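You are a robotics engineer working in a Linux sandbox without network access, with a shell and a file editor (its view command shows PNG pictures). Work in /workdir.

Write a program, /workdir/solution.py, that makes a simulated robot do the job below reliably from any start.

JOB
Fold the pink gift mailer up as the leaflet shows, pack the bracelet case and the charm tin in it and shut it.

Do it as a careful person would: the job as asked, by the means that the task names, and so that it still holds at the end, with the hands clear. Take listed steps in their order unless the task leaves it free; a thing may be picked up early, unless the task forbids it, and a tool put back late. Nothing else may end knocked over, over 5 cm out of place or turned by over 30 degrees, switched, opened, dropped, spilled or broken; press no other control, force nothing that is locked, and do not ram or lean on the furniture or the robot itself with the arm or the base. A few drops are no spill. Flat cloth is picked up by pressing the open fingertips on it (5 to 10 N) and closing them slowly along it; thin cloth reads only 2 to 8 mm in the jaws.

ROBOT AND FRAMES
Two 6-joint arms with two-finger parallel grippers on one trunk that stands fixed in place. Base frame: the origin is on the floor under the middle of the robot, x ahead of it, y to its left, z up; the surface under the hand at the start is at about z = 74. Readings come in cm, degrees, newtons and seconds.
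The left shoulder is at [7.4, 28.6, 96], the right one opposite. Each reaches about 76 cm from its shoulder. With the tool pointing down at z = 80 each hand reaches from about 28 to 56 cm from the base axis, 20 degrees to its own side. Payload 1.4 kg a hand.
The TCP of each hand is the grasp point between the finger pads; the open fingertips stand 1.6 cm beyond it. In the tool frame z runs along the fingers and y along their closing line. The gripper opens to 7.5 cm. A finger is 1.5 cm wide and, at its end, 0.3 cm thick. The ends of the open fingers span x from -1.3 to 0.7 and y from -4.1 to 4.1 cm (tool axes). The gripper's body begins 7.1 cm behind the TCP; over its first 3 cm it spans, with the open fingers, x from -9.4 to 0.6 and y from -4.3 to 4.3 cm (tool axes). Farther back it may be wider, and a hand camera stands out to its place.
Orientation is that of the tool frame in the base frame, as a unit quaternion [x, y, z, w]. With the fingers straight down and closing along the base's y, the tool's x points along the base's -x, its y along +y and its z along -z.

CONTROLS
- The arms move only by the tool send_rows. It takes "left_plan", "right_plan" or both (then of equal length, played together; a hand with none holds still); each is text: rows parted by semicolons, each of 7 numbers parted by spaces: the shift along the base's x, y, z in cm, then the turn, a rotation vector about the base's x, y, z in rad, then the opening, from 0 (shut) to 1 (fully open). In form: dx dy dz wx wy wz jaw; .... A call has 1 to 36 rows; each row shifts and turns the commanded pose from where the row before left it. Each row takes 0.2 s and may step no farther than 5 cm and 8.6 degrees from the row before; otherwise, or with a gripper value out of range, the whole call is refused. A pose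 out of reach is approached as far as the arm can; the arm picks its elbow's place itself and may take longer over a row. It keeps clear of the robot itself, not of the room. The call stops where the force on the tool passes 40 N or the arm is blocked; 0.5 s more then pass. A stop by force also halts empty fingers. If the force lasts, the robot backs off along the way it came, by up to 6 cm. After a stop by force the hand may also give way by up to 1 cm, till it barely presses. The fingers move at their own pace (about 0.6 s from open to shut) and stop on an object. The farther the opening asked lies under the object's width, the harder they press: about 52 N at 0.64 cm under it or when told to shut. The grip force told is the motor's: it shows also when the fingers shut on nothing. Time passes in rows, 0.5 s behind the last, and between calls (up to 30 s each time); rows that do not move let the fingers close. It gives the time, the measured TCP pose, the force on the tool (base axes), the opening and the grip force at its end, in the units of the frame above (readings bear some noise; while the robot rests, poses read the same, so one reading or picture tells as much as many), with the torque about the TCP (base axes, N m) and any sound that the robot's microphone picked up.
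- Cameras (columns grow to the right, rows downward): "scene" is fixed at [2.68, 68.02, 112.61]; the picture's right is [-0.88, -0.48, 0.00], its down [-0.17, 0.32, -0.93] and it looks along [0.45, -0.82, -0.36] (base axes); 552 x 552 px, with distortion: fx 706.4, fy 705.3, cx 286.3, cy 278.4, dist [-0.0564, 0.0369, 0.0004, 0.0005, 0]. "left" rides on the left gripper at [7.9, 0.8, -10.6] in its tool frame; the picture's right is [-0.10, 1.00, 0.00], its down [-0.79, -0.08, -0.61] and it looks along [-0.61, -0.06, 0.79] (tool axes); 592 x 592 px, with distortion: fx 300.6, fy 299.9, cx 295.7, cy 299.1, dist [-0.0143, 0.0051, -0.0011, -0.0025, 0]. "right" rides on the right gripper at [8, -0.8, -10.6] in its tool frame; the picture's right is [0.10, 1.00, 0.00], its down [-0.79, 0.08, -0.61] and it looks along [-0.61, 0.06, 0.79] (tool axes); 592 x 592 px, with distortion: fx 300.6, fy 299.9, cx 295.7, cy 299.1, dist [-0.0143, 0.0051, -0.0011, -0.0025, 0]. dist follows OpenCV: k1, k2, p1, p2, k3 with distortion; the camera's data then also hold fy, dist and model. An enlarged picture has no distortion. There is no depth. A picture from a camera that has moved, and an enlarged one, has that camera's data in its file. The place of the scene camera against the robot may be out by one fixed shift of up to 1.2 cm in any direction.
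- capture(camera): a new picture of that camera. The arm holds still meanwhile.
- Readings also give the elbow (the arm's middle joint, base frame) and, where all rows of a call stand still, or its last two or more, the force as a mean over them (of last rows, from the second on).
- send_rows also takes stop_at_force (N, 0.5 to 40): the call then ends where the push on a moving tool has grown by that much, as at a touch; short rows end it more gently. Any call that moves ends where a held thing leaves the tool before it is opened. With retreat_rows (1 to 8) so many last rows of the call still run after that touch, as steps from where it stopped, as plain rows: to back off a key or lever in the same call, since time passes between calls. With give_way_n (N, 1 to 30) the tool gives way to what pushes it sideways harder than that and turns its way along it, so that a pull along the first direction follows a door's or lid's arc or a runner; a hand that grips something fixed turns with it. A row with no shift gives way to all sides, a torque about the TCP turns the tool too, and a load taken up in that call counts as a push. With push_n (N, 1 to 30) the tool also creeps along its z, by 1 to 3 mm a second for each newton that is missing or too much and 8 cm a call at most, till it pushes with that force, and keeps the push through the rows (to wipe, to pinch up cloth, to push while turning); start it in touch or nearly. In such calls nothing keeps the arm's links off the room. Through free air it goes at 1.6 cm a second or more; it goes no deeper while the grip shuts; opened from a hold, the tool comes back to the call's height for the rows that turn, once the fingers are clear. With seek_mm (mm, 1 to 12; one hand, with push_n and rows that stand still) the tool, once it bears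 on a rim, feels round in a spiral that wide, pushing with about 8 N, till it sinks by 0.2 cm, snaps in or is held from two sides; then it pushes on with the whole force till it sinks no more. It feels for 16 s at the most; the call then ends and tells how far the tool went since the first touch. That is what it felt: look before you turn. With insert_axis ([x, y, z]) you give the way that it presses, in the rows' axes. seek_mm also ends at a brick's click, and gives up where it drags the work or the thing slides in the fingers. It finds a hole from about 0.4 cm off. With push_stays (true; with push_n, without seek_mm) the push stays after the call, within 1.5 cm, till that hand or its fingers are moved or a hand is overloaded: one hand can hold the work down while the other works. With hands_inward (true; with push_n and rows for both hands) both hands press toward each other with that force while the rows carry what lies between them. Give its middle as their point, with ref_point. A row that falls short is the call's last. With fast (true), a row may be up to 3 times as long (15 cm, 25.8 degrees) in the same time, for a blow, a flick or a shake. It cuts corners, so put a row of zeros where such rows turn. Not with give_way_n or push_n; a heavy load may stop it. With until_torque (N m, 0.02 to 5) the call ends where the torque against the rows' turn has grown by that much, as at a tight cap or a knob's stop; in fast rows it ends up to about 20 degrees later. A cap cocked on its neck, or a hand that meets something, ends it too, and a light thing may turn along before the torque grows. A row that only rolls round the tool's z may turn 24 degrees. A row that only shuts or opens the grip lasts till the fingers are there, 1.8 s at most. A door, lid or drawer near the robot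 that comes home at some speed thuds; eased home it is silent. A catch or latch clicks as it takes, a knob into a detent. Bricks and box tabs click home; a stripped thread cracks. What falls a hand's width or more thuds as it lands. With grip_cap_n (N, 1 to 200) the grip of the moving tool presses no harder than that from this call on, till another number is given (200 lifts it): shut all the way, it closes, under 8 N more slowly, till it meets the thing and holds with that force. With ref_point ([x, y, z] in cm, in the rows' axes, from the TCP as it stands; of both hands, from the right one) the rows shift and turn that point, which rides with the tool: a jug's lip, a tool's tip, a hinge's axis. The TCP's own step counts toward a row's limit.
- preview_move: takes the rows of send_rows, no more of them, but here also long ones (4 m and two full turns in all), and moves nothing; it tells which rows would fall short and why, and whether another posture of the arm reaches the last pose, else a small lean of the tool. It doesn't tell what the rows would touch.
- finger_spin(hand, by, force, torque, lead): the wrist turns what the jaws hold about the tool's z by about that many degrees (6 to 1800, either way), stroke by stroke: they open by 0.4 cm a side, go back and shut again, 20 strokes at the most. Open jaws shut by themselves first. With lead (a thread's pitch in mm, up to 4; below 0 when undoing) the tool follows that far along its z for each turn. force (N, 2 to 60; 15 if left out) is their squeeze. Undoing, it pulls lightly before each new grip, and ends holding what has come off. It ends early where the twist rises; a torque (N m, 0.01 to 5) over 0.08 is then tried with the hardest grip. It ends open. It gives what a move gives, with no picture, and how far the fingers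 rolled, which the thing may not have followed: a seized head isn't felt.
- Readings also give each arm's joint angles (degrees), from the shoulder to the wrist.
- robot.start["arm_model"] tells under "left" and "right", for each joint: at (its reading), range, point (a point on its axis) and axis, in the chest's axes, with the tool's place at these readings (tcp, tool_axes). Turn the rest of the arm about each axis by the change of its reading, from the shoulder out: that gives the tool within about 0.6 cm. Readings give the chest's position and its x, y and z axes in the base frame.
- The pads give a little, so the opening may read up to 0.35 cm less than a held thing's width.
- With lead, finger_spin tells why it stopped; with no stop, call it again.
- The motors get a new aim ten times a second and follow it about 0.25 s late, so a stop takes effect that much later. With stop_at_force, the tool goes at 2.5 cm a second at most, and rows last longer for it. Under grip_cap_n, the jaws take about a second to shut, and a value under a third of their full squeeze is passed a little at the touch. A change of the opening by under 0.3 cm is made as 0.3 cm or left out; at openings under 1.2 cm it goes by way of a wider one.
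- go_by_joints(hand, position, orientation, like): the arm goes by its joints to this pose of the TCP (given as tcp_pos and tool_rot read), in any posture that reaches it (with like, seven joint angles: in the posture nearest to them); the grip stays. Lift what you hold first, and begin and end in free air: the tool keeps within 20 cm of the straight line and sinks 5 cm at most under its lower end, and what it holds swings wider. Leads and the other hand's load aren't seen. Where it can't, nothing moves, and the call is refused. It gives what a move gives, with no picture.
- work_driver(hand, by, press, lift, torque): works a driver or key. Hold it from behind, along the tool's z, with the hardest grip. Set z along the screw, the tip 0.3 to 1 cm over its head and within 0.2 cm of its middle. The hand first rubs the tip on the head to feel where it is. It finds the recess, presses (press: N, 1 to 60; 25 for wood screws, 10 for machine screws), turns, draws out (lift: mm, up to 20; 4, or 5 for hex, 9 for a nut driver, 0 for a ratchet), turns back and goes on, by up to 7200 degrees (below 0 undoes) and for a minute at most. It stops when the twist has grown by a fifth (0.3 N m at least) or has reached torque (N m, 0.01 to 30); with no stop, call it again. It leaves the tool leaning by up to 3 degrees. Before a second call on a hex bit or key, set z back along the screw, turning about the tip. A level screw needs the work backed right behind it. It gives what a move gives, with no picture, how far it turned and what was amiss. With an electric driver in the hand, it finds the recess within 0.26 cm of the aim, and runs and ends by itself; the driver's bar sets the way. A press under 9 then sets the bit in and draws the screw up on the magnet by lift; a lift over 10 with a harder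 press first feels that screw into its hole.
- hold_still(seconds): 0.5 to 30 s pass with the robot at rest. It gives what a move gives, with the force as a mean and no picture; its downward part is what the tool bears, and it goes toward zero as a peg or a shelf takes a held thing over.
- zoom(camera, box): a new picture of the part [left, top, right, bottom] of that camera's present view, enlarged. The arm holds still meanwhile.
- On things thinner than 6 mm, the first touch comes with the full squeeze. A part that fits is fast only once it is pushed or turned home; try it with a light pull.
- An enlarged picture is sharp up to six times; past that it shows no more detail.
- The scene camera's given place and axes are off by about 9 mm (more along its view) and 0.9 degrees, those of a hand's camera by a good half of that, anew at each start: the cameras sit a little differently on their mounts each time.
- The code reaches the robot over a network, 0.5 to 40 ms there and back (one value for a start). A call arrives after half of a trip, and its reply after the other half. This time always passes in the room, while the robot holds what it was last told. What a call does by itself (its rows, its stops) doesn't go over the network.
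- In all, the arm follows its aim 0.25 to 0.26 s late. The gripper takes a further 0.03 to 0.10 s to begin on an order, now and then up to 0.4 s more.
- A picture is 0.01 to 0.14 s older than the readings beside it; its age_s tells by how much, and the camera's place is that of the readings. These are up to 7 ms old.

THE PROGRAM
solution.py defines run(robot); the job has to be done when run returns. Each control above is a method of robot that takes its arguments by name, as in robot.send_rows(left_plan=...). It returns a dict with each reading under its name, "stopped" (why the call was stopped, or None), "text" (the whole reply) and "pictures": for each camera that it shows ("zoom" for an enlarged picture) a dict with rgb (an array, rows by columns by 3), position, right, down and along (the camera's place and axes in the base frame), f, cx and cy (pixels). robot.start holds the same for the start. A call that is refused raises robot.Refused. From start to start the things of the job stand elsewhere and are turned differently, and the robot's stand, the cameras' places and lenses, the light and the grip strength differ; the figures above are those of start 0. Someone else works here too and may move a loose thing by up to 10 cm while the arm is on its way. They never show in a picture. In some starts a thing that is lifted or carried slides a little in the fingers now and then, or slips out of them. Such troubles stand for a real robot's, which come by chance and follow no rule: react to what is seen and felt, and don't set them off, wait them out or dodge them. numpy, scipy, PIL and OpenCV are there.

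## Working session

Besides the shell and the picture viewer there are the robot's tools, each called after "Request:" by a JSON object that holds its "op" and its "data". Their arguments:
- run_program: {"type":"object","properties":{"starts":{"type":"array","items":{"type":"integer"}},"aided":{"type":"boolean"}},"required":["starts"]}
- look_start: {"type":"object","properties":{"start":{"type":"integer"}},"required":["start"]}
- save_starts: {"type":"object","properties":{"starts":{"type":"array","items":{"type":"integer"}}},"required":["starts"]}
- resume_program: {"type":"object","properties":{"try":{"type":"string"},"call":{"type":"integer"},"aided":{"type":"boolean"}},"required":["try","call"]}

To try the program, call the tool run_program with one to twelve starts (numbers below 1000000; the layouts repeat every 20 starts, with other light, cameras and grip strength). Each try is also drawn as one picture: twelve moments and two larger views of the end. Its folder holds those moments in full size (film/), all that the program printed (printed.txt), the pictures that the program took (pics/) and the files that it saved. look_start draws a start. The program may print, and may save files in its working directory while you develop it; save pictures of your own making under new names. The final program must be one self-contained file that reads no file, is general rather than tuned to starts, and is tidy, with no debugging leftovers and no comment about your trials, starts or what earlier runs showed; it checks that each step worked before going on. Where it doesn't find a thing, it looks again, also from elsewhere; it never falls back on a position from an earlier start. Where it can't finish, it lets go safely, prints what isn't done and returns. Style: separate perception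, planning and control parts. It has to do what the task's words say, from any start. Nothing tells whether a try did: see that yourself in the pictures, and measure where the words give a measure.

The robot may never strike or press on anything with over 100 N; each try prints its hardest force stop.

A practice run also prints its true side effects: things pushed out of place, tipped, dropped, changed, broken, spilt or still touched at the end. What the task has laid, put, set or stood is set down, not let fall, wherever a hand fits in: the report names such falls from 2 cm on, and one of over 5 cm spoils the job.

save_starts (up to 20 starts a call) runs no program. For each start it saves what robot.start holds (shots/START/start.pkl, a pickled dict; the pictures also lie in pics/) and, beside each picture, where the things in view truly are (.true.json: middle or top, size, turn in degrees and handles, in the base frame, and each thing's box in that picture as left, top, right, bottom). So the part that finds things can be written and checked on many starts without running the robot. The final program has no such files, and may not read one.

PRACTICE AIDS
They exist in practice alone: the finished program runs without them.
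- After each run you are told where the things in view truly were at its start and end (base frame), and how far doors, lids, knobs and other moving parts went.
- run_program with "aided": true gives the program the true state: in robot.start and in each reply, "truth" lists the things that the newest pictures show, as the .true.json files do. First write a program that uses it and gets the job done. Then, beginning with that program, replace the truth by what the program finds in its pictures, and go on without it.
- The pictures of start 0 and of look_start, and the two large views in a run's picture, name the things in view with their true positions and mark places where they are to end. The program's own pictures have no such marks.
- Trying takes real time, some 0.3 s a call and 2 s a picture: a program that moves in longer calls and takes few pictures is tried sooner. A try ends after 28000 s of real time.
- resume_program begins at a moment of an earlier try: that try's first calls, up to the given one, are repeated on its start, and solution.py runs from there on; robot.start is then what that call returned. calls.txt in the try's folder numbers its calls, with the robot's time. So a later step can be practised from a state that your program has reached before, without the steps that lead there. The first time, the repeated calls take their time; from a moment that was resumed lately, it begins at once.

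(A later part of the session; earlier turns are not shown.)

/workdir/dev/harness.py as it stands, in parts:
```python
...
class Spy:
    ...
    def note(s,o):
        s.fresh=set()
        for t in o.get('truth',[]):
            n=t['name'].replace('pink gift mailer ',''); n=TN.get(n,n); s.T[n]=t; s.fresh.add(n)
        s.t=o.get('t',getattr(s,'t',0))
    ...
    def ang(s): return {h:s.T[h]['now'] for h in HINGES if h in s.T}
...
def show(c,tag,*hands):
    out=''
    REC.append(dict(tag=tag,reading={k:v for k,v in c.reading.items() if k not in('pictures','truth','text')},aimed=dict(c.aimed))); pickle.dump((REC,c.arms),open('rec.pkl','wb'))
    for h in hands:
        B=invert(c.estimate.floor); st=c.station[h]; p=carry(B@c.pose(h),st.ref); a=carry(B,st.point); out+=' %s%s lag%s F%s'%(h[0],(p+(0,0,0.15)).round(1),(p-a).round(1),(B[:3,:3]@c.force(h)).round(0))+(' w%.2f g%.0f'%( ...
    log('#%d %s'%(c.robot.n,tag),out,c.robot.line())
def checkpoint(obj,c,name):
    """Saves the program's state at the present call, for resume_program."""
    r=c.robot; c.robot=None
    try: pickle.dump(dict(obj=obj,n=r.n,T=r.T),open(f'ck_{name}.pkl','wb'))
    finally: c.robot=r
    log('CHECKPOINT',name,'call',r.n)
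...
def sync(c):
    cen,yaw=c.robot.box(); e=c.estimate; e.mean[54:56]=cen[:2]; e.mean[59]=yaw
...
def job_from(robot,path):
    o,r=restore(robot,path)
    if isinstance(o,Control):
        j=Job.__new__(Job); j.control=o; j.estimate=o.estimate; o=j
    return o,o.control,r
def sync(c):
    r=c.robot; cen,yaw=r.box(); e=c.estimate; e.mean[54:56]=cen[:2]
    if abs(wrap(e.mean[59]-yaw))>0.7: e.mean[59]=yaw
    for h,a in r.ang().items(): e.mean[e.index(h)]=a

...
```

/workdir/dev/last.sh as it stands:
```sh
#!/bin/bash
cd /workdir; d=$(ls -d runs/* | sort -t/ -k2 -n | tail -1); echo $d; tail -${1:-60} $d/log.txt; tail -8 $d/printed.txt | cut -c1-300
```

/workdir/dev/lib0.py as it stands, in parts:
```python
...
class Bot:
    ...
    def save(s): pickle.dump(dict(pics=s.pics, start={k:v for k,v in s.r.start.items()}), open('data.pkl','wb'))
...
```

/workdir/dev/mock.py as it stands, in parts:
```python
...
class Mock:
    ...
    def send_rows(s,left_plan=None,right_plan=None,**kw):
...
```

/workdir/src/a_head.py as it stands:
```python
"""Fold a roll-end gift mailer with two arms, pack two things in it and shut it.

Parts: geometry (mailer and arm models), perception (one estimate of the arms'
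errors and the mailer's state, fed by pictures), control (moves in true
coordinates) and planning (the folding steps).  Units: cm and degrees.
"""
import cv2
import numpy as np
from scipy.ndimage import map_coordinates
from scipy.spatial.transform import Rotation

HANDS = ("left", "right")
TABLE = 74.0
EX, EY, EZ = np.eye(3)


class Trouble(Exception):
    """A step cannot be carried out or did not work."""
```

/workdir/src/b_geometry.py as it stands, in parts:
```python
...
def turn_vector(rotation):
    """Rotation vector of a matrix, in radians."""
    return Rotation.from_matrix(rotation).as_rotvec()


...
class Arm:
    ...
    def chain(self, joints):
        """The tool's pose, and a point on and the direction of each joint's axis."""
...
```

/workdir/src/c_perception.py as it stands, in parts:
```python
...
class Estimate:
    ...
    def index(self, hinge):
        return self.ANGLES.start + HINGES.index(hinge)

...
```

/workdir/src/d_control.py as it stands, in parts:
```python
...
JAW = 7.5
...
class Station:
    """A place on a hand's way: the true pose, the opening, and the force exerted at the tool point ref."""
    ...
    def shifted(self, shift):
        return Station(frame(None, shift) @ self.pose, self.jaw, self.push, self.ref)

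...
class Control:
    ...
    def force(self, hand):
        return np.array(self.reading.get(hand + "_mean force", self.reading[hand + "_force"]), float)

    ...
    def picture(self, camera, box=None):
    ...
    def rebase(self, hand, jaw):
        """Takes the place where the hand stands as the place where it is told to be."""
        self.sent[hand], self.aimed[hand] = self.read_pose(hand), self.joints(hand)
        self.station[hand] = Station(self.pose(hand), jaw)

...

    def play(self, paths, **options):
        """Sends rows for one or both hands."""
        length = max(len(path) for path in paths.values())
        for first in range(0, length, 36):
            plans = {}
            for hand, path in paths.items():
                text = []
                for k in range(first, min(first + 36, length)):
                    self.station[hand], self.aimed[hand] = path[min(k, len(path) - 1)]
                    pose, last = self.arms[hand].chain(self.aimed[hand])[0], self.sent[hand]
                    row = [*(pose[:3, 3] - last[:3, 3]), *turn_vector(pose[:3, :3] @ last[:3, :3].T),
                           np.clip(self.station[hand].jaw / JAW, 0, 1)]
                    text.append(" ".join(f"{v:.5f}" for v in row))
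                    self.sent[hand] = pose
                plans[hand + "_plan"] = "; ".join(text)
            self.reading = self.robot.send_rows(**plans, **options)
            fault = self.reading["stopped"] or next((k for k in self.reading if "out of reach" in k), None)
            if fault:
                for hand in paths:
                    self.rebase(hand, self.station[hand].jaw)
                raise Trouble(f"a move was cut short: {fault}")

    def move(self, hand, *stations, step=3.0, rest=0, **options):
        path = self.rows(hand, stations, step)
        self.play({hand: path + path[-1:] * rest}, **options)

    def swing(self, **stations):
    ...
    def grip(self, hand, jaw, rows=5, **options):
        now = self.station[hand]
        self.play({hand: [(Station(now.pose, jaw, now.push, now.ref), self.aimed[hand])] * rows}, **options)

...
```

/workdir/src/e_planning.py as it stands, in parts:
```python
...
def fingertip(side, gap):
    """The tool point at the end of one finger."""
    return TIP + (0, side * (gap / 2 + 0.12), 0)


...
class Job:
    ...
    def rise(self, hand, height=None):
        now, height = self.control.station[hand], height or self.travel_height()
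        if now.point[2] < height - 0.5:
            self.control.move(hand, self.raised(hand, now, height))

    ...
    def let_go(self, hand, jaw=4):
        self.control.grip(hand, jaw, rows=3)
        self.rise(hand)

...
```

Request:
{"op": "resume_program", "data": {"try": "026_start14", "call": 142, "aided": true}}

```text
start 14: the program crashed; ended at 332 s after 34 calls; force stops 0; side effects: gift mailer front is still touched; gift mailer inner is still touched; gift mailer left side is still touched; picture: runs/032_start14/film.png
truly, at the start (base frame, cm): pink gift mailer middle [38.2, 3.9, 74.1], turned 177.0 degrees; bracelet case middle [41.8, -40.7, 74.9], turned 24.0 degrees; pink gift mailer inside top [38.2, 3.7, 74.3], turned 177.0 degrees; charm tin middle [38.3, 33.7, 74.8], turned -66.0 degrees; pink gift mailer wall top middle [38.8, 17.6, 74.1], turned to -0.0 degrees (shut 90.0, open 0.0); pink gift mailer front wall middle [38.7, 14.4, 74.1], turned to -0.0 degrees (shut 90.0, open 0.0); pink gift mailer inner wall middle [38.9, 20.7, 74.1], turned to -0.0 degrees (shut 90.0, open 0.0); pink gift mailer right front ear middle [27.2, 14.6, 74.1], turned to -0.0 degrees (shut 90.0, open 0.0); pink gift mailer left front ear middle [50.1, 13.6, 74.1], turned to -0.0 degrees (shut 90.0, open 0.0); pink gift mailer right lid wing middle [26.8, -16.5, 74.1], turned to 0.0 degrees (shut 90.0, open 0.0); pink gift mailer right side middle [26.7, 4.4, 74.1], turned to -0.0 degrees (shut 90.0, open 0.0); pink gift mailer lid middle [37.2, -16.6, 74.1], turned to 0.0 degrees (shut 90.0, open 0.0); pink gift mailer right back ear middle [26.2, -5.9, 74.1], turned to 0.0 degrees (shut 90.0, open 0.0); pink gift mailer back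 wall middle [37.7, -6.7, 74.1], turned to -0.0 degrees (shut 90.0, open 0.0); pink gift mailer lid flap middle [36.8, -26.2, 74.1], turned to 0.0 degrees (shut 90.0, open 0.0); pink gift mailer left side middle [49.7, 3.3, 74.1], turned to -0.0 degrees (shut 90.0, open 0.0)
truly, at the end (base frame, cm): pink gift mailer middle [39.1, 3.5, 74.1], turned 177.0 degrees; bracelet case middle [41.8, -40.7, 74.9], turned 24.0 degrees; pink gift mailer inside top [39.1, 3.3, 74.3], turned 177.0 degrees; charm tin middle [38.3, 33.7, 74.8], turned -66.0 degrees; pink gift mailer inner wall middle [39.3, 8.6, 78.6], turned to 95.6 degrees (shut 90.0, open 0.0); pink gift mailer wall top middle [39.4, 10.9, 80.1], turned to 34.4 degrees (shut 90.0, open 0.0); pink gift mailer front wall middle [39.4, 11.1, 77.0], turned to 90.4 degrees (shut 90.0, open 0.0); pink gift mailer left side middle [47.6, 3.1, 77.0], turned to 91.7 degrees (shut 90.0, open 0.0); pink gift mailer left back ear middle [44.4, -4.5, 76.9], turned to 82.9 degrees (shut 90.0, open 0.0); pink gift mailer left front ear middle [45.0, 10.5, 76.9], turned to 90.0 degrees (shut 90.0, open 0.0); pink gift mailer right front ear middle [33.4, 11.0, 77.3], turned to 92.1 degrees (shut 90.0, open 0.0); pink gift mailer right side middle [30.1, 3.9, 77.0], turned to 83.8 degrees (shut 90.0, open 0.0); pink gift mailer back wall middle [38.6, -7.0, 74.1], turned to 0.0 degrees (shut 90.0, open 0.0); pink gift mailer right back ear middle [32.7, -4.0, 77.3], turned to 81.6 degrees (shut 90.0, open 0.0); pink gift mailer left lid wing middle [48.5, -17.8, 74.2], turned to 0.1 degrees (shut 90.0, open 0.0); pink gift mailer lid middle [38.1, -17.0, 74.2], turned to -0.0 degrees (shut 90.0, open 0.0)
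truly, parts that move: pink gift mailer wall top turns from 90 (shut) to 0 (open) degrees: -0 at the start, -0 to 39.3 on the way, 34.4 at the end; pink gift mailer front wall turns from 90 (shut) to 0 (open) degrees: -0 at the start, -0 to 90.5 on the way, 90.4 at the end; pink gift mailer inner wall turns from 90 (shut) to 0 (open) degrees: -0 at the start, -0 to 95.6 on the way, 95.6 at the end; pink gift mailer right front ear turns from 90 (shut) to 0 (open) degrees: -0 at the start, -0 to 92.7 on the way, 92.1 at the end; pink gift mailer left front ear turns from 90 (shut) to 0 (open) degrees: -0 at the start, -0 to 95.6 on the way, 90 at the end; pink gift mailer right lid wing turns from 90 (shut) to 0 (open) degrees: 0 at the start, 0 to 0.3 on the way, 0.3 at the end; pink gift mailer right side turns from 90 (shut) to 0 (open) degrees: -0 at the start, -0 to 90.4 on the way, 83.8 at the end; pink gift mailer lid turns from 90 (shut) to 0 (open) degrees: 0 at the start, -0.2 to 0 on the way, -0 at the end
Traceback (most recent call last):
  File "solution.py", line 35, in run
    c.move(h,arc(s),step=0.7); j.note('arc%d'%s,h)
    ~~~~~~^^^^^^^^^^^^^^^^^^^
  File "/workdir/src/d_control.py", line 142, in move
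    self.play({hand: path + path[-1:] * rest}, **options)
    ~~~~~~~~~^^^^^^^^^^^^^^^^^^^^^^^^^^^^^^^^^^^^^^^^^^^^
  File "/workdir/dev/harness.py", line 85, in _spy_play
    _play(self,paths,**kw)
    ~~~~~^^^^^^^^^^^^^^^^^
  File "/workdir/src/d_control.py", line 138, in play
    raise Trouble(f"a move was cut short: {fault}")
harness.Trouble: a move was cut short: stopped in row 2 (left hand): the held thing left the tool; the commanded pose is now the measured one
```

```bash
cd /workdir; dev/last.sh
```

```text
runs/032_start14
#143 start  box 39.4 3.6 74.1 y-1 t0 | I=9 fS=80 fFE=86 fBE=83 nS=80 nFE=88 nBE=82
#145 start  | 
#148 grip  r[-8.7 -2.7  1.3] lag[-0.  -0.2  0. ] F[-3. -2.  2.] w0.23 g32 box 39.3 3.8 74.2 y0 t0 | nS=89
#152 down  r[-9.  -2.9  1. ] lag[-0.3 -0.4 -0.5] F[-1. -2. 15.] w0.23 g32 | nS=90
#153 held  | 
#156 under[-1. -3. 16.]  l[-0.1 18.8  1. ] lag[-0.1  0.8 -0.6] F[ 4.  9. -3.] box 39.4 3.8 74.1 y-1 t0 | R=2 I=13
#157 up[ 0. -2. 16.]  l[-0.   9.3  9.9] lag[-0.   0.3 -0.3] F[ 6.  3. -3.] w2.98 g0 | F=70 R=8 I=19
CHECKPOINT up call 157
#158 arc115[ 0. -2. 14.]  l[-0.1  5.9 10.2] lag[-0.1  0.1 -0.2] F[ 6.  1. -2.] w3.95 g0 | F=90 R=7 I=17 fFE=91 nFE=90
#159 arc130[-1. -2. 16.]  l[-0.1  4.7 10.2] lag[-0.1 -0.   0.4] F[-1.  3.  5.] w5.35 g0 | R=12 I=23
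#160 arc145[-0. -2. 15.]  l[-0.1  3.7  9.7] lag[-0.1 -0.2  0.7] F[-4.  1.  2.] w5.97 g1 | R=18 I=29 fFE=92
#161 arc160[-1. -1. 16.]  l[-0.1  3.   8.8] lag[-0.1 -0.4  0.8] F[-7.  2.  5.] w6.28 g1 | R=29 I=31 fFE=94
#162 arc172[-1. -1. 16.]  l[-0.1  2.6  8.1] lag[-0.1 -0.5  0.9] F[0. 1. 4.] w6.30 g1 | R=37 I=33 fFE=95
#163 arc182[ 0. -1. 14.]  l[-0.1  2.4  7.3] lag[-0.1 -0.6  0.9] F[-7.  2.  4.] w6.30 g0 | R=39 I=39
#164 arc190[ 2.  2. 14.]  l[-0.1  2.4  6.7] lag[-0.1 -0.6  0.9] F[-6.  1.  4.] w6.30 g1 | R=38 I=49
#165 arc197[ 0.  1. 15.]  l[-0.1  2.4  6.1] lag[-0.1 -0.7  0.9] F[-1.  1.  5.] w6.00 g0 | R=36 I=57
#166 arc204[ 1.  1. 14.]  l[-0.1  2.4  5.6] lag[-0.1 -0.7  0.9] F[-5.  2.  6.] w5.72 g1 | R=34 I=67 fFE=94
CHECKPOINT stall call 166
#168 released[-3. -4.  2.]  l[-0.   2.6  5.5] lag[-0.  -0.6  0.8] F[-5.  1.  4.] w5.72 g1 | I=69 fS=81 nS=87
#171 push10.0  r[10.  -3.4  3.6] lag[-0.  -0.4 -0.4] F[ 9.  4. -2.] l[0.  2.6 5.4] lag[ 0.  -0.6  0.7] F[-3.  1.  4.] w5.72 g0 | R=34 I=70 fS=85 fFE=91
#172 push9.3  r[ 9.4 -3.3  3.7] lag[ 0.1 -0.3 -0.3] F[ 9.  3. -2.] l[0.  2.6 5.4] lag[ 0.  -0.5  0.7] F[-5.  1.  4.] w5.72 g1 | fS=91 fFE=90
#173 push8.7  r[ 9.  -3.3  3.8] lag[ 0.3 -0.3 -0.2] F[10.  2. -2.] l[-0.1  2.7  5.4] lag[-0.1 -0.5  0.7] F[-4.  1.  4.] w5.72 g1 box 39.3 3.8 74.1 y-2 t0 | fS=92
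#174 push8.2  r[ 8.7 -3.2  3.8] lag[ 0.5 -0.2 -0.2] F[10.  3. -0.] l[-0.1  2.7  5.4] lag[-0.1 -0.4  0.7] F[-4.  0.  3.] w5.72 g0 box 39.2 4.0 74.1 y-3 t0 | nS=86
#175 arc215[ 8.  3. -2.]  l[-0.1  3.1  4.5] lag[-0.1 -0.3  0.6] F[-6.  3.  5.] w4.42 g1 box 39.1 3.5 74.1 y-3 t0 | R=37 I=82 nS=83 nFE=93
  STOP 176 stopped in row 2 (left hand): the held thing left the tool; the commanded pose is now the  [-0.4, 0.7, 1.2] [0.9, -0.2, -0.4]
    self.play({hand: path + path[-1:] * rest}, **options)
    ~~~~~~~~~^^^^^^^^^^^^^^^^^^^^^^^^^^^^^^^^^^^^^^^^^^^^
  File "/workdir/dev/harness.py", line 85, in _spy_play
    _play(self,paths,**kw)
    ~~~~~^^^^^^^^^^^^^^^^^
  File "/workdir/src/d_control.py", line 138, in play
    raise Trouble(f"a move was cut short: {fault}")
harness.Trouble: a move was cut short: stopped in row 2 (left hand): the held thing left the tool; the commanded pose is now the measured one
```

```bash
cd /workdir; python3 - <<'EOF'
s=open('src/d_control.py').read()
old=s[s.index('    def play(self'):s.index('    def move(self')]
new='''    def play(self, paths, **options):
        """Sends rows for one or both hands."""
        length, first = max(len(path) for path in paths.values()), 0
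        while first < length:
            plans, last_row = {}, min(first + 36, length)
            for hand, path in paths.items():
                text = []
                for k in range(first, last_row):
                    self.station[hand], self.aimed[hand] = path[min(k, len(path) - 1)]
                    pose, last = self.arms[hand].chain(self.aimed[hand])[0], self.sent[hand]
                    row = [*(pose[:3, 3] - last[:3, 3]), *turn_vector(pose[:3, :3] @ last[:3, :3].T),
                           np.clip(self.station[hand].jaw / JAW, 0, 1)]
                    text.append(" ".join(f"{v:.5f}" for v in row))
                    self.sent[hand] = pose
                plans[hand + "_plan"] = "; ".join(text)
            self.reading = self.robot.send_rows(**plans, **options)
            fault = self.reading["stopped"] or next((k for k in self.reading if "out of reach" in k), None)
            if fault:
                for hand in paths:
                    self.rebase(hand, self.station[hand].jaw)
                if "left the tool" not in fault:
                    raise Trouble(f"a move was cut short: {fault}")
                last_row = first + max(int(re.search(r"row (\\d+)", fault).group(1)) - 1, 0)
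            first = last_row

'''
open('src/d_control.py','w').write(s.replace(old,new))
s=open('src/a_head.py').read()
open('src/a_head.py','w').write(s.replace('import cv2\n','import re\n\nimport cv2\n'))
EOF
cat > solution.py <<'EOF'
import sys,re; sys.path.insert(0,'/workdir/dev')
from harness import *
def run(robot):
    j,c,r=job_from(robot,'/workdir/runs/032_start14/ck_stall.pkl')
    def look(t): c.picture('scene'); sync(c); show(c,t)
    h='left'
    def finger(y,z,lean,gap=0.0,sq=0.0): return j.at((0,y,z),0,lean,90,gap-sq,ref=fingertip(-1,gap))
    def arc(slope,extra=0.0,sq=0):
        lean=np.interp(slope,(130,180,270),(48,30,0)); rad=4.3
        cen=vec(np.interp(slope,(180,270),(7.3,7.0)),np.interp(slope,(180,270),(6.3,5.85)))
        spot=cen+rad*vec(cos(slope),sin(slope))+0.3*vec(sin(slope),-cos(slope))
        gap=(7.95-spot[0])/cos(lean)-0.24+extra
        return finger(*spot,lean,np.clip(gap,3 if slope<180 else 0,7.5),sq)
    look('start')
    for s in (212,220,228,236,244,252,260):
        c.move(h,arc(s,0.3),step=0.7); j.note('arc%d'%s,h)
    c.move(h,arc(264,0,1.0),rest=5); j.note('pinch',h)
    st=c.station['right']; c.move('right',Station(st.pose,3).shifted(0.8*EZ),rest=3); c.move('right',c.station['right'].shifted(vec(0,-3,9))); j.note('right off',h)
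    c.move(h,arc(270,0,1.0),rest=5); j.note('pinch',h)
    j.let_go(h,3); j.note('free',h)
    look('end')
    checkpoint(j,c,'front')
EOF
python3 dev/mock.py 14 runs/032_start14/ck_stall.pkl | tail -15
```

```text
mock ok
```

Request:
{"op": "resume_program", "data": {"try": "032_start14", "call": 166, "aided": true}}

```text
start 14: the program ran to its end; ended at 347 s after 20 calls; force stops 0; side effects: gift mailer front is still touched; gift mailer inner is still touched; picture: runs/033_start14/film.png
truly, at the start (base frame, cm): pink gift mailer middle [38.2, 3.9, 74.1], turned 177.0 degrees; bracelet case middle [41.8, -40.7, 74.9], turned 24.0 degrees; pink gift mailer inside top [38.2, 3.7, 74.3], turned 177.0 degrees; charm tin middle [38.3, 33.7, 74.8], turned -66.0 degrees; pink gift mailer wall top middle [38.8, 17.6, 74.1], turned to -0.0 degrees (shut 90.0, open 0.0); pink gift mailer front wall middle [38.7, 14.4, 74.1], turned to -0.0 degrees (shut 90.0, open 0.0); pink gift mailer inner wall middle [38.9, 20.7, 74.1], turned to -0.0 degrees (shut 90.0, open 0.0); pink gift mailer right front ear middle [27.2, 14.6, 74.1], turned to -0.0 degrees (shut 90.0, open 0.0); pink gift mailer left front ear middle [50.1, 13.6, 74.1], turned to -0.0 degrees (shut 90.0, open 0.0); pink gift mailer right lid wing middle [26.8, -16.5, 74.1], turned to 0.0 degrees (shut 90.0, open 0.0); pink gift mailer right side middle [26.7, 4.4, 74.1], turned to -0.0 degrees (shut 90.0, open 0.0); pink gift mailer lid middle [37.2, -16.6, 74.1], turned to 0.0 degrees (shut 90.0, open 0.0); pink gift mailer right back ear middle [26.2, -5.9, 74.1], turned to 0.0 degrees (shut 90.0, open 0.0); pink gift mailer back wall middle [37.7, -6.7, 74.1], turned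 to -0.0 degrees (shut 90.0, open 0.0); pink gift mailer lid flap middle [36.8, -26.2, 74.1], turned to 0.0 degrees (shut 90.0, open 0.0); pink gift mailer left side middle [49.7, 3.3, 74.1], turned to -0.0 degrees (shut 90.0, open 0.0)
truly, at the end (base frame, cm): pink gift mailer middle [39.7, 5.3, 79.7], turned 179.0 degrees; bracelet case middle [41.8, -40.7, 74.9], turned 24.0 degrees; pink gift mailer inside top [39.7, 5.1, 79.8], turned 179.0 degrees; charm tin middle [38.3, 33.7, 74.8], turned -66.0 degrees; pink gift mailer inner wall middle [39.8, 10.2, 84.7], turned to 106.4 degrees (shut 90.0, open 0.0); pink gift mailer front wall middle [39.9, 12.2, 84.1], turned to 88.5 degrees (shut 90.0, open 0.0); pink gift mailer wall top middle [39.8, 11.4, 87.1], turned to 42.9 degrees (shut 90.0, open 0.0); pink gift mailer right front ear middle [34.0, 11.9, 84.2], turned to 89.5 degrees (shut 90.0, open 0.0); pink gift mailer left front ear middle [45.7, 11.7, 84.2], turned to 89.5 degrees (shut 90.0, open 0.0); pink gift mailer right side middle [30.9, 4.8, 82.5], turned to 87.2 degrees (shut 90.0, open 0.0); pink gift mailer right back ear middle [33.7, -2.8, 81.0], turned to 81.4 degrees (shut 90.0, open 0.0); pink gift mailer left side middle [48.5, 4.5, 82.5], turned to 87.2 degrees (shut 90.0, open 0.0); pink gift mailer back wall middle [39.5, -5.0, 77.6], turned to 1.6 degrees (shut 90.0, open 0.0); pink gift mailer left back ear middle [45.4, -3.0, 81.0], turned to 82.7 degrees (shut 90.0, open 0.0); pink gift mailer right lid wing middle [28.9, -15.0, 75.9], turned to 0.3 degrees (shut 90.0, open 0.0); pink gift mailer lid middle [39.3, -14.9, 76.0], turned to 1.9 degrees (shut 90.0, open 0.0)
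truly, parts that move: pink gift mailer wall top turns from 90 (shut) to 0 (open) degrees: -0 at the start, -0 to 59.3 on the way, 42.9 at the end; pink gift mailer front wall turns from 90 (shut) to 0 (open) degrees: -0 at the start, -0 to 90.5 on the way, 88.5 at the end; pink gift mailer inner wall turns from 90 (shut) to 0 (open) degrees: -0 at the start, -0 to 122.8 on the way, 106.4 at the end; pink gift mailer right front ear turns from 90 (shut) to 0 (open) degrees: -0 at the start, -0 to 90.3 on the way, 89.5 at the end; pink gift mailer left front ear turns from 90 (shut) to 0 (open) degrees: -0 at the start, -0 to 95.6 on the way, 89.5 at the end; pink gift mailer right lid wing turns from 90 (shut) to 0 (open) degrees: 0 at the start, 0 to 0.3 on the way, 0.3 at the end; pink gift mailer right side turns from 90 (shut) to 0 (open) degrees: -0 at the start, -0 to 90.4 on the way, 87.2 at the end; pink gift mailer lid turns from 90 (shut) to 0 (open) degrees: 0 at the start, -0.6 to 1.9 on the way, 1.9 at the end
```

```bash
cd /workdir; dev/last.sh
```

```text
runs/033_start14
#167 start  box 39.4 3.7 74.1 y-1 t0 | F=90 R=34 I=67 fS=81 fFE=94 fBE=83 nS=90 nFE=90 nBE=82
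#168 arc212[ 0.  1. 14.]  l[-0.2  3.1  5. ] lag[-0.2 -0.3  0.8] F[-5.  5.  8.] w4.75 g1 | R=27 I=84 fFE=92
  STOP 169 stopped in row 1 (left hand): the held thing left the tool; the commanded pose is now the  [-1.9, 1.0, 1.8] [0.0, -2.0, 5.3]
#170 arc220[ 0. -1.  4.]  l[-0.3  3.4  4.1] lag[-0.3 -0.3  0.6] F[4. 1. 7.] w4.50 g2 | R=28 I=94 fS=83
  STOP 171 stopped in row 1 (left hand): the held thing left the tool; the commanded pose is now the  [0.1, 0.8, 1.6] [-0.4, -0.6, 3.0]
#172 arc228[-0. -0.  1.]  l[-0.3  3.8  3.6] lag[-0.3 -0.3  0.5] F[-0.  1.  7.] w4.03 g2 | R=31 I=101 fS=84
#173 arc236[ 0. -1.  1.]  l[-0.3  4.2  3.2] lag[-0.3 -0.3  0.5] F[-4.  3.  7.] w3.58 g3 | R=34 I=106 fFE=91
  STOP 174 stopped in row 1 (left hand): the held thing left the tool; the commanded pose is now the  [-0.2, 0.8, 2.6] [-0.7, -1.5, 1.0]
#175 arc244[-1. -1.  2.]  l[-0.3  4.6  2.7] lag[-0.3 -0.3  0.5] F[-2.  2.  6.] w3.00 g3 | F=89 R=37 I=112 fS=86 fFE=90
  STOP 176 stopped in row 1 (left hand): the held thing left the tool; the commanded pose is now the  [-1.5, 0.4, 1.2] [-0.7, -2.0, 1.7]
#177 arc252[-2. -1. -0.]  l[-0.2  5.2  2.3] lag[-0.2 -0.3  0.3] F[-5.  3.  7.] w2.50 g2 | R=40 I=117 fS=86
  STOP 178 stopped in row 1 (left hand): the held thing left the tool; the commanded pose is now the  [-0.9, 0.9, 0.7] [-1.3, -1.1, 0.0]
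#179 arc260[-1. -1.  0.]  l[-0.2  5.7  1.9] lag[-0.2 -0.3  0.2] F[ 4. -2.  3.] w1.88 g2 | F=90 R=43 I=123
#180 pinch[-1. -1.  1.]  l[-0.2  6.5  1.8] lag[-0.2  0.3  0.1] F[-5.  1.  3.] w0.85 g29 | R=57 fS=88
#182 right off[-1.  0. -2.]  l[-0.1  6.5  1.8] lag[-0.1  0.2  0.1] F[-4.  2.  3.] w0.85 g29 box 39.5 3.7 74.4 y-1 t1 | R=59 I=120 B=-2
#183 pinch[-0.  1. -4.]  l[-0.   6.7  1.8] lag[-0.  -0.   0.2] F[-6.  3.  3.] w0.82 g54 box 39.7 3.7 74.2 y-1 t1 | B=-1
#185 free[-1.  2. -2.]  l[0.  6.7 9.3] lag[ 0.  -0.  -0.1] F[1. 0. 1.] w3.02 g1 box 39.7 5.3 79.7 y-1 t12 | F=88 R=43 I=106 B=2 L=2 nS=87
#186 end  | 
CHECKPOINT front call 186
```

```bash
cd /workdir; python3 - <<'EOF'
s=open('src/d_control.py').read()
s=s.replace('''                for hand in paths:
                    self.rebase(hand, self.station[hand].jaw)
''','''                paths = {**{hand: [(self.station[hand], self.aimed[hand])] for hand in HANDS}, **paths}
                for hand in HANDS:
                    self.rebase(hand, self.station[hand].jaw)
''')
open('src/d_control.py','w').write(s)
EOF
cat > solution.py <<'EOF'
import sys,re; sys.path.insert(0,'/workdir/dev')
from harness import *
def run(robot):
    j,c,r=job_from(robot,'/workdir/runs/032_start14/ck_stall.pkl')
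    def look(t): c.picture('scene'); sync(c); show(c,t)
    h='left'
    def finger(y,z,lean,gap=0.0,sq=0.0): return j.at((0,y,z),0,lean,90,gap-sq,ref=fingertip(-1,gap))
    def arc(slope,extra=0.0,sq=0):
        lean=np.interp(slope,(130,180,270),(48,30,0)); rad=np.interp(slope,(204,270),(4.3,3.6))
        cen=vec(np.interp(slope,(180,270),(7.3,7.0)),np.interp(slope,(180,270),(6.3,5.85)))
        spot=cen+rad*vec(cos(slope),sin(slope))+0.3*vec(sin(slope),-cos(slope))
        gap=(7.95-spot[0])/cos(lean)-0.24+extra
        return finger(*spot,lean,np.clip(gap,3 if slope<180 else 0,7.5),sq)
    look('start')
    for s in (220,236,250,260):
        c.move(h,arc(s,0.9),step=0.7); j.note('arc%d'%s,h)
    def mid(z,jaw,lean=0): return j.at((0,7.35,z),0,lean,90,jaw)
    c.move(h,mid(2.5,1.3),rest=3,grip_cap_n=8); j.note('near',h)
    checkpoint(j,c,'near')
    c.move(h,mid(2.5,0.3),rest=5); j.note('pinch',h)
    for z in (1.8,1.2,0.7):
        c.move(h,mid(z,0.3),step=0.5); j.note('slide',h)
    if r.ang()['roll']<80:
      for cap in (5,15):
        c.move(h,mid(0.7,1.4),rest=2,grip_cap_n=cap); c.move(h,mid(4,1.4),step=1); j.note('up',h)
        c.move(h,mid(4,0.3),rest=5); j.note('pinch',h)
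        for z in (3,2,1):
            c.move(h,mid(z,0.3),step=0.5); j.note('slide',h)
        if r.ang()['roll']>80: break
    c.grip(h,2.5,rows=4); j.note('open',h)
    c.grip(h,6,rows=4); j.note('open',h)
    j.rise(h); j.note('free',h)
    st=c.station['right']; c.move('right',Station(st.pose,3).shifted(0.8*EZ),rest=3); c.move('right',c.station['right'].shifted(vec(0,-3,9))); j.note('right off',h)
    look('end')
    checkpoint(j,c,'front')
EOF
python3 dev/mock.py 14 runs/032_start14/ck_stall.pkl | tail -5
```

```text
mock ok
```

Request:
{"op": "resume_program", "data": {"try": "032_start14", "call": 166, "aided": true}}

```text
start 14: the program ran to its end; ended at 355 s after 29 calls; force stops 0; side effects: none; picture: runs/034_start14/film.png
truly, at the start (base frame, cm): pink gift mailer middle [38.2, 3.9, 74.1], turned 177.0 degrees; bracelet case middle [41.8, -40.7, 74.9], turned 24.0 degrees; pink gift mailer inside top [38.2, 3.7, 74.3], turned 177.0 degrees; charm tin middle [38.3, 33.7, 74.8], turned -66.0 degrees; pink gift mailer wall top middle [38.8, 17.6, 74.1], turned to -0.0 degrees (shut 90.0, open 0.0); pink gift mailer front wall middle [38.7, 14.4, 74.1], turned to -0.0 degrees (shut 90.0, open 0.0); pink gift mailer inner wall middle [38.9, 20.7, 74.1], turned to -0.0 degrees (shut 90.0, open 0.0); pink gift mailer right front ear middle [27.2, 14.6, 74.1], turned to -0.0 degrees (shut 90.0, open 0.0); pink gift mailer left front ear middle [50.1, 13.6, 74.1], turned to -0.0 degrees (shut 90.0, open 0.0); pink gift mailer right lid wing middle [26.8, -16.5, 74.1], turned to 0.0 degrees (shut 90.0, open 0.0); pink gift mailer right side middle [26.7, 4.4, 74.1], turned to -0.0 degrees (shut 90.0, open 0.0); pink gift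 mailer lid middle [37.2, -16.6, 74.1], turned to 0.0 degrees (shut 90.0, open 0.0); pink gift mailer right back ear middle [26.2, -5.9, 74.1], turned to 0.0 degrees (shut 90.0, open 0.0); pink gift mailer back wall middle [37.7, -6.7, 74.1], turned to -0.0 degrees (shut 90.0, open 0.0); pink gift mailer lid flap middle [36.8, -26.2, 74.1], turned to 0.0 degrees (shut 90.0, open 0.0); pink gift mailer left side middle [49.7, 3.3, 74.1], turned to -0.0 degrees (shut 90.0, open 0.0)
truly, at the end (base frame, cm): pink gift mailer middle [39.6, 3.8, 74.1], turned 180.0 degrees; bracelet case middle [41.8, -40.7, 74.9], turned 24.0 degrees; pink gift mailer inside top [39.6, 3.7, 74.3], turned 180.0 degrees; charm tin middle [38.3, 33.7, 74.8], turned -66.0 degrees; pink gift mailer inner wall middle [39.6, 12.6, 80.4], turned to 73.4 degrees (shut 90.0, open 0.0); pink gift mailer wall top middle [39.6, 15.1, 79.0], turned to 30.7 degrees (shut 90.0, open 0.0); pink gift mailer front wall middle [39.6, 13.3, 76.4], turned to 51.3 degrees (shut 90.0, open 0.0); pink gift mailer right back ear middle [33.2, -4.3, 77.5], turned to 73.6 degrees (shut 90.0, open 0.0); pink gift mailer right front ear middle [33.3, 11.3, 77.5], turned to 88.0 degrees (shut 90.0, open 0.0); pink gift mailer left front ear middle [45.8, 11.4, 77.4], turned to 85.8 degrees (shut 90.0, open 0.0); pink gift mailer right side middle [30.4, 3.9, 77.0], turned to 79.7 degrees (shut 90.0, open 0.0); pink gift mailer left side middle [48.7, 3.8, 77.0], turned to 80.4 degrees (shut 90.0, open 0.0); pink gift mailer back wall middle [39.5, -6.7, 74.2], turned to 0.0 degrees (shut 90.0, open 0.0); pink gift mailer left back ear middle [45.8, -3.9, 77.4], turned to 82.7 degrees (shut 90.0, open 0.0); pink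 gift mailer right lid wing middle [29.1, -17.0, 74.2], turned to 1.4 degrees (shut 90.0, open 0.0); pink gift mailer lid middle [39.5, -16.7, 74.2], turned to -0.0 degrees (shut 90.0, open 0.0)
truly, parts that move: pink gift mailer wall top turns from 90 (shut) to 0 (open) degrees: -0 at the start, -0 to 59.6 on the way, 30.7 at the end; pink gift mailer front wall turns from 90 (shut) to 0 (open) degrees: -0 at the start, -0 to 90.5 on the way, 51.3 at the end; pink gift mailer inner wall turns from 90 (shut) to 0 (open) degrees: -0 at the start, -0 to 123.7 on the way, 73.4 at the end; pink gift mailer right front ear turns from 90 (shut) to 0 (open) degrees: -0 at the start, -0 to 90.1 on the way, 88 at the end; pink gift mailer left front ear turns from 90 (shut) to 0 (open) degrees: -0 at the start, -0 to 93.9 on the way, 85.8 at the end; pink gift mailer right lid wing turns from 90 (shut) to 0 (open) degrees: 0 at the start, 0 to 1.4 on the way, 1.4 at the end; pink gift mailer right side turns from 90 (shut) to 0 (open) degrees: -0 at the start, -0 to 91.6 on the way, 79.7 at the end; pink gift mailer lid turns from 90 (shut) to 0 (open) degrees: 0 at the start, -0.1 to 0 on the way, -0 at the end
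```

```bash
cd /workdir; dev/last.sh
```

```text
runs/034_start14
#167 start  box 39.4 3.7 74.1 y-1 t0 | F=90 R=34 I=67 fS=81 fFE=94 fBE=83 nS=90 nFE=90 nBE=82
#168 arc220[ 1.  1. 14.]  l[-0.2  3.   4.7] lag[-0.2 -0.8  1.1] F[-5.  3.  9.] w4.90 g1 | R=28 I=85 fFE=92
#169 arc236[ 1.  2. 13.]  l[-0.2  3.7  4.1] lag[-0.2 -0.9  1.2] F[-5.  3. 12.] w4.15 g9 | R=24 I=98 fS=82 fFE=91
#170 arc250[ 2.  1. 14.]  l[-0.2  4.4  3.7] lag[-0.2 -1.1  1.2] F[-3.  2. 14.] w3.50 g27 | F=89 R=25 I=107 fFE=90
#171 arc260[ 1.  0. 14.]  l[-0.2  5.   3.4] lag[-0.2 -1.1  1.1] F[-3.  2. 13.] w2.92 g29 | R=30 I=111 fS=84
#172 near[ 0. -0. 14.]  l[-0.1  6.6  3.1] lag[-0.1 -0.8  0.6] F[-5.  2.  8.] w2.73 g3 | R=36 fS=85
CHECKPOINT near call 172
#173 pinch[ 1.  0. 14.]  l[-0.1  6.8  2.8] lag[-0.1 -0.5  0.3] F[ 2. -1.  4.] w2.25 g4 | R=39 I=118 fS=86
#174 slide[ 1.  0. 14.]  l[-0.1  6.9  2.2] lag[-0.1 -0.4  0.4] F[ 4. -3.  4.] w1.98 g3 | F=90 I=124
#175 slide[ 0. -1. 14.]  l[-0.1  7.   1.8] lag[-0.1 -0.3  0.6] F[-2.  1.  8.] w1.88 g4 | R=43
#176 slide[ 1.  0. 14.]  l[-0.2  7.1  1.2] lag[-0.2 -0.2  0.5] F[ 3. -2.  6.] w1.75 g3 | R=46
#178 up[-0.  0. 13.]  l[0.1 7.2 3.5] lag[ 0.1 -0.2 -0.5] F[ 0. -1.  0.] w1.70 g4 box 39.4 3.8 74.5 y-1 t3 | R=43 I=122 fS=87 nS=92 nW=1
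#179 pinch[ 0. -0. 13.]  l[0.1 7.2 3.7] lag[ 0.1 -0.2 -0.3] F[ 0. -1. -0.] w1.68 g3 box 39.4 3.8 74.5 y-1 t2 | R=42
#180 slide[ 0. -0. 12.]  l[0.1 7.1 3.3] lag[ 0.1 -0.2  0.3] F[-1. -1.  2.] w1.68 g3 box 39.4 3.8 74.3 y-1 t1 | 
#181 slide[-0. -0. 13.]  l[0.2 7.1 2.6] lag[ 0.2 -0.2  0.6] F[ 1. -1.  6.] w1.68 g3 box 39.4 3.8 74.1 y-1 t0 | I=124 nS=90
#182 slide[-0. -1. 14.]  l[0.  7.1 1.6] lag[ 0.  -0.2  0.6] F[-0. -1.  6.] w1.70 g3 | R=45
  STOP 183 stopped in row 3 (left hand): the held thing left the tool; the commanded pose is now the  [0.8, -1.1, 1.1] [-0.3, -0.9, 4.5]
#185 up[-0. -2. 16.]  l[0.2 7.3 3.5] lag[ 0.2 -0.1 -0.5] F[ 1. -1. -6.] w1.45 g3 box 39.4 3.8 74.6 y-1 t3 | R=48 I=122 nS=92
#186 pinch[-1. -2. 17.]  l[0.1 7.4 3.5] lag[ 0.1  0.1 -0.5] F[ 1. -1. -7.] w0.93 g16 | R=55 I=123
#187 slide[-0. -2. 15.]  l[0.2 7.4 3.2] lag[0.2 0.1 0.2] F[ 1. -0.  3.] w0.90 g15 box 39.5 3.8 74.5 y-1 t2 | R=57 I=122
#188 slide[ 1. -1. 15.]  l[0.3 7.4 2.7] lag[0.3 0.  0.7] F[ 1. -1. 13.] w0.88 g14 box 39.5 3.8 74.1 y-1 t0 | R=59 I=121
#189 slide[ 0. -1. 16.]  l[0.1 7.4 2. ] lag[0.1 0.1 1. ] F[ 1.  1. 18.] w0.90 g16 | 
#190 open[-1. -2. 15.]  l[0.1 7.3 1.2] lag[ 0.1 -0.1  0.2] F[-0. -0.  5.] w2.50 g1 | R=51 I=116 nS=90
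#191 open[-1. -3. 15.]  l[0.  7.2 1. ] lag[ 0.  -0.1  0. ] F[-5.  2.  2.] w6.03 g1 | F=88 R=42 I=104
#192 free[-1. -1. 14.]  l[0.3 7.1 9. ] lag[ 0.3 -0.2 -0.4] F[ 1. -1. -2.] w6.00 g0 | F=52 R=31 I=74 fS=81 fFE=86 nFE=88
#194 right off[-0.  1. -3.]  l[-0.1  7.3  9.1] lag[-0.1 -0.  -0.3] F[ 1. -0. -2.] w6.00 g0 box 39.6 3.8 74.1 y0 t0 | nS=80 nBE=74
#195 end  | 
CHECKPOINT front call 195
```

```bash
cd /workdir; cat > solution.py <<'EOF'
import sys,re; sys.path.insert(0,'/workdir/dev')
from harness import *
def run(robot):
    j,c,r=job_from(robot,'/workdir/runs/034_start14/ck_near.pkl')
    def look(t): c.picture('scene'); sync(c); show(c,t)
    h='left'
    def mid(x,z,jaw,lean=0): return j.at((x,7.3,z),0,lean,0,jaw)
    look('start')
    c.move(h,mid(0,1.8,1.25),rest=4,grip_cap_n=60,step=0.6); j.note('near',h)
    c.move(h,mid(-4.5,3.0,1.25,24),step=0.6); j.note('lean',h)
    c.picture('scene',(200,230,420,450))
    for z in (2.5,2.0,1.6,1.2,0.8,0.4,0.0,-0.4):
        c.move(h,mid(-4.5,z,1.25,24),step=0.5); j.note('press',h)
        if c.force(h)[2]>28: break
    c.picture('scene',(200,230,420,450))
    c.move(h,mid(-4.5,z,0.8,24),rest=4); j.note('pinch',h)
    c.move(h,mid(-4.5,z,1.5,24),rest=4); j.note('loose',h)
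    c.move(h,mid(-4.5,z,1.0,24),rest=4); j.note('pinch',h)
    c.move(h,mid(-4.5,3,1.4,24)); j.note('off',h)
    c.grip(h,2.5,rows=4); j.note('open',h)
    c.grip(h,6,rows=4); j.note('open',h)
    j.rise(h); j.note('free',h)
    st=c.station['right']; c.move('right',Station(st.pose,3).shifted(0.8*EZ),rest=3); c.move('right',c.station['right'].shifted(vec(0,0,8))); j.note('right off',h)
    look('end')
    checkpoint(j,c,'front')
EOF
python3 dev/mock.py 14 runs/034_start14/ck_near.pkl | tail -15
```

```text
mock ok
```

Request:
{"op": "resume_program", "data": {"try": "034_start14", "call": 172, "aided": true}}

```text
start 14: the program ran to its end; ended at 349 s after 22 calls; force stops 0; side effects: none; picture: runs/035_start14/film.png
truly, at the start (base frame, cm): pink gift mailer middle [38.2, 3.9, 74.1], turned 177.0 degrees; bracelet case middle [41.8, -40.7, 74.9], turned 24.0 degrees; pink gift mailer inside top [38.2, 3.7, 74.3], turned 177.0 degrees; charm tin middle [38.3, 33.7, 74.8], turned -66.0 degrees; pink gift mailer wall top middle [38.8, 17.6, 74.1], turned to -0.0 degrees (shut 90.0, open 0.0); pink gift mailer front wall middle [38.7, 14.4, 74.1], turned to -0.0 degrees (shut 90.0, open 0.0); pink gift mailer inner wall middle [38.9, 20.7, 74.1], turned to -0.0 degrees (shut 90.0, open 0.0); pink gift mailer right front ear middle [27.2, 14.6, 74.1], turned to -0.0 degrees (shut 90.0, open 0.0); pink gift mailer left front ear middle [50.1, 13.6, 74.1], turned to -0.0 degrees (shut 90.0, open 0.0); pink gift mailer right lid wing middle [26.8, -16.5, 74.1], turned to 0.0 degrees (shut 90.0, open 0.0); pink gift mailer right side middle [26.7, 4.4, 74.1], turned to -0.0 degrees (shut 90.0, open 0.0); pink gift mailer lid middle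 [37.2, -16.6, 74.1], turned to 0.0 degrees (shut 90.0, open 0.0); pink gift mailer right back ear middle [26.2, -5.9, 74.1], turned to 0.0 degrees (shut 90.0, open 0.0); pink gift mailer back wall middle [37.7, -6.7, 74.1], turned to -0.0 degrees (shut 90.0, open 0.0); pink gift mailer lid flap middle [36.8, -26.2, 74.1], turned to 0.0 degrees (shut 90.0, open 0.0); pink gift mailer left side middle [49.7, 3.3, 74.1], turned to -0.0 degrees (shut 90.0, open 0.0)
truly, at the end (base frame, cm): pink gift mailer middle [39.8, 3.8, 74.1], turned 179.0 degrees; bracelet case middle [41.8, -40.7, 74.9], turned 24.0 degrees; pink gift mailer inside top [39.8, 3.7, 74.3], turned 179.0 degrees; charm tin middle [38.3, 33.7, 74.8], turned -66.0 degrees; pink gift mailer inner wall middle [39.9, 12.7, 80.6], turned to 71.5 degrees (shut 90.0, open 0.0); pink gift mailer right front ear middle [33.6, 11.4, 77.5], turned to 88.0 degrees (shut 90.0, open 0.0); pink gift mailer wall top middle [39.9, 15.1, 79.0], turned to 29.7 degrees (shut 90.0, open 0.0); pink gift mailer right side middle [30.6, 4.0, 77.0], turned to 79.7 degrees (shut 90.0, open 0.0); pink gift mailer front wall middle [39.9, 13.3, 76.4], turned to 51.4 degrees (shut 90.0, open 0.0); pink gift mailer right back ear middle [33.2, -4.3, 77.5], turned to 72.1 degrees (shut 90.0, open 0.0); pink gift mailer left front ear middle [46.1, 11.3, 77.5], turned to 85.8 degrees (shut 90.0, open 0.0); pink gift mailer back wall middle [39.6, -6.7, 74.1], turned to 0.0 degrees (shut 90.0, open 0.0); pink gift mailer left side middle [48.9, 3.7, 77.0], turned to 80.3 degrees (shut 90.0, open 0.0); pink gift mailer left back ear middle [45.9, -3.9, 77.5], turned to 82.9 degrees (shut 90.0, open 0.0); pink gift mailer right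 lid wing middle [29.1, -16.9, 74.2], turned to 0.3 degrees (shut 90.0, open 0.0); pink gift mailer lid middle [39.4, -16.7, 74.1], turned to -0.0 degrees (shut 90.0, open 0.0)
truly, parts that move: pink gift mailer wall top turns from 90 (shut) to 0 (open) degrees: -0 at the start, -0 to 57.8 on the way, 29.7 at the end; pink gift mailer front wall turns from 90 (shut) to 0 (open) degrees: -0 at the start, -0 to 90.5 on the way, 51.4 at the end; pink gift mailer inner wall turns from 90 (shut) to 0 (open) degrees: -0 at the start, -0 to 121.9 on the way, 71.5 at the end; pink gift mailer right front ear turns from 90 (shut) to 0 (open) degrees: -0 at the start, -0 to 90.1 on the way, 88 at the end; pink gift mailer left front ear turns from 90 (shut) to 0 (open) degrees: -0 at the start, -0 to 93.9 on the way, 85.8 at the end; pink gift mailer right lid wing turns from 90 (shut) to 0 (open) degrees: 0 at the start, 0 to 0.3 on the way, 0.3 at the end; pink gift mailer right side turns from 90 (shut) to 0 (open) degrees: -0 at the start, -0 to 90.3 on the way, 79.7 at the end; pink gift mailer lid turns from 90 (shut) to 0 (open) degrees: 0 at the start, -0.1 to 0 on the way, -0 at the end
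```

```bash
cd /workdir; dev/last.sh; ls runs/035*/pics
```

```text
runs/035_start14
#173 start  box 39.4 3.7 74.1 y-1 t0 | F=89 R=37 I=111 fS=85 fFE=90 fBE=83 nS=90 nFE=90 nBE=82
  STOP 174 stopped in row 6 (left hand): the held thing left the tool; the commanded pose is now the  [-0.4, -0.1, 1.3] [-0.5, -1.3, 5.7]
#175 near[-0. -5. 16.]  l[-0.2  7.3  1.9] lag[-0.2 -0.   0.1] F[ 5. -3.  2.] w1.27 g2 | F=90 R=52 I=122 fS=88
#176 lean[-0. -3. 16.]  l[-1.8  7.2  2. ] lag[ 2.7 -0.1 -1. ] F[3. 2. 6.] w1.30 g4 box 39.4 3.8 74.1 y0 t0 | 
#178 press[-0. -3. 16.]  l[-1.8  7.2  1.9] lag[ 2.7 -0.1 -0.6] F[ 7. -0. 11.] w1.30 g4 | 
#179 press[-0. -2. 16.]  l[-2.   7.3  1.8] lag[ 2.5 -0.  -0.2] F[ 6.  1. 15.] w1.30 g4 | 
#180 press[ 0. -3. 16.]  l[-2.1  7.3  1.8] lag[ 2.4 -0.   0.2] F[ 1.  2. 20.] w1.30 g4 | 
#181 press[-1. -3. 16.]  l[-2.1  7.3  1.7] lag[2.4 0.  0.5] F[ 3.  3. 25.] w1.30 g4 | 
#182 press[-1. -3. 16.]  l[-2.3  7.3  1.4] lag[2.2 0.  0.6] F[ 7.  2. 25.] w1.30 g4 | 
#183 press[-0. -4. 16.]  l[-2.3  7.4  1.3] lag[2.2 0.1 0.9] F[ 6.  2. 30.] w1.30 g4 | 
#185 pinch[-0. -3. 16.]  l[-2.3  7.5  1.3] lag[2.2 0.2 0.9] F[ 7.  2. 30.] w0.95 g20 | R=58
#186 loose[-0. -3. 16.]  l[-2.5  7.3  1.4] lag[2. 0. 1.] F[ 8.  3. 29.] w1.50 g0 | R=52 I=120
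#187 pinch[-0. -3. 16.]  l[-2.5  7.4  1.4] lag[2.  0.1 1. ] F[ 4.  3. 30.] w1.15 g8 | R=53 I=122 fS=89
#188 off[-1. -3. 17.]  l[-2.4  7.1  2.3] lag[ 2.1 -0.2 -0.7] F[6. 1. 7.] w1.35 g0 | R=50 fS=92
#189 open[-1. -2. 16.]  l[-3.7  6.8  2.8] lag[ 0.8 -0.5 -0.2] F[1. 1. 4.] w2.48 g1 | F=89 R=44 I=112 fS=90
#190 open[-0. -2. 16.]  l[-4.2  7.   3. ] lag[ 0.3 -0.3  0. ] F[-1.  0.  3.] w6.00 g1 | F=86 R=40 I=100
#191 free[-0. -2. 17.]  l[-4.3  7.1  8.8] lag[ 0.2 -0.2 -0.6] F[ 1. -1. -2.] w5.97 g0 | F=52 R=30 I=72 fS=81 fFE=86 nFE=88
#193 right off[ 0.  1. -3.]  l[-4.5  7.1  9. ] lag[ 0.  -0.2 -0.4] F[ 1.  0. -3.] w5.97 g0 box 39.8 3.8 74.1 y-1 t0 | nS=80 nBE=72
#194 end  | 
CHECKPOINT front call 194
214_scene.json
214_scene.png
218_zoom.json
218_zoom.png
225_zoom.json
225_zoom.png
236_scene.json
236_scene.png
```

```bash
cd /workdir; python3 - <<'EOF'
from PIL import Image
a=Image.open('runs/035_start14/pics/218_zoom.png'); b=Image.open('runs/035_start14/pics/225_zoom.png')
o=Image.new('RGB',(a.width*2,a.height)); o.paste(a,(0,0)); o.paste(b,(a.width,0)); o.save('/tmp/m.png'); print(o.size)
import sys; sys.path.insert(0,'dev')
from harness import *
R,arms=pickle.load(open('runs/035_start14/rec.pkl','rb'))
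for r in R[:8]: print(r['tag'][:8],r['aimed']['left'],np.array(r['reading']['left_joint angles'])[JOINTS]-r['aimed']['left'],r['reading']['left_ft_torque'])
print(arms['left'].limits)
EOF
```

```text
(1104, 552)
start [25.76 46.44 86.45 48.89 88.1  24.01] [ 0.24  0.16 -1.55  1.71 -1.7   0.19] [-0.17, -0.03, -0.07]
near[-0. [25.83 47.27 86.71 47.82 88.14 24.07] [-0.03 -0.07 -0.01  0.38 -0.44  0.13] [0.11, 0.0, -0.01]
lean[-0. [24.47 61.32 66.35 76.69 78.49 20.7 ] [-0.27 -0.42 -0.55 -5.49  2.91  0.6 ] [-0.04, -0.83, 0.07]
press[-0 [24.47 61.88 66.47 76.07 78.48 20.71] [-0.27 -0.98 -0.57 -4.87  2.82  0.49] [0.01, -1.11, 0.09]
press[-0 [24.47 62.46 66.56 75.4  78.48 20.71] [-0.27 -1.46 -0.26 -4.3   2.72  0.39] [-0.06, -1.45, 0.11]
press[ 0 [24.48 62.93 66.6  74.88 78.48 20.71] [-0.38 -1.73 -0.4  -3.68  2.62  0.29] [-0.24, -2.59, 0.22]
press[-1 [24.48 63.42 66.63 74.37 78.47 20.71] [-0.38 -1.92 -0.73 -2.87  2.53  0.19] [-0.42, -3.13, 0.24]
press[-1 [24.48 63.91 66.65 73.86 78.47 20.72] [-0.38 -2.01 -0.65 -2.46  2.53  0.18] [-0.24, -2.71, 0.16]
[[-148.  173.]
 [ -88.  118.]
 [   2.  175.]
 [ -88.   88.]
 [   2.  178.]
 [-118.  118.]]
```

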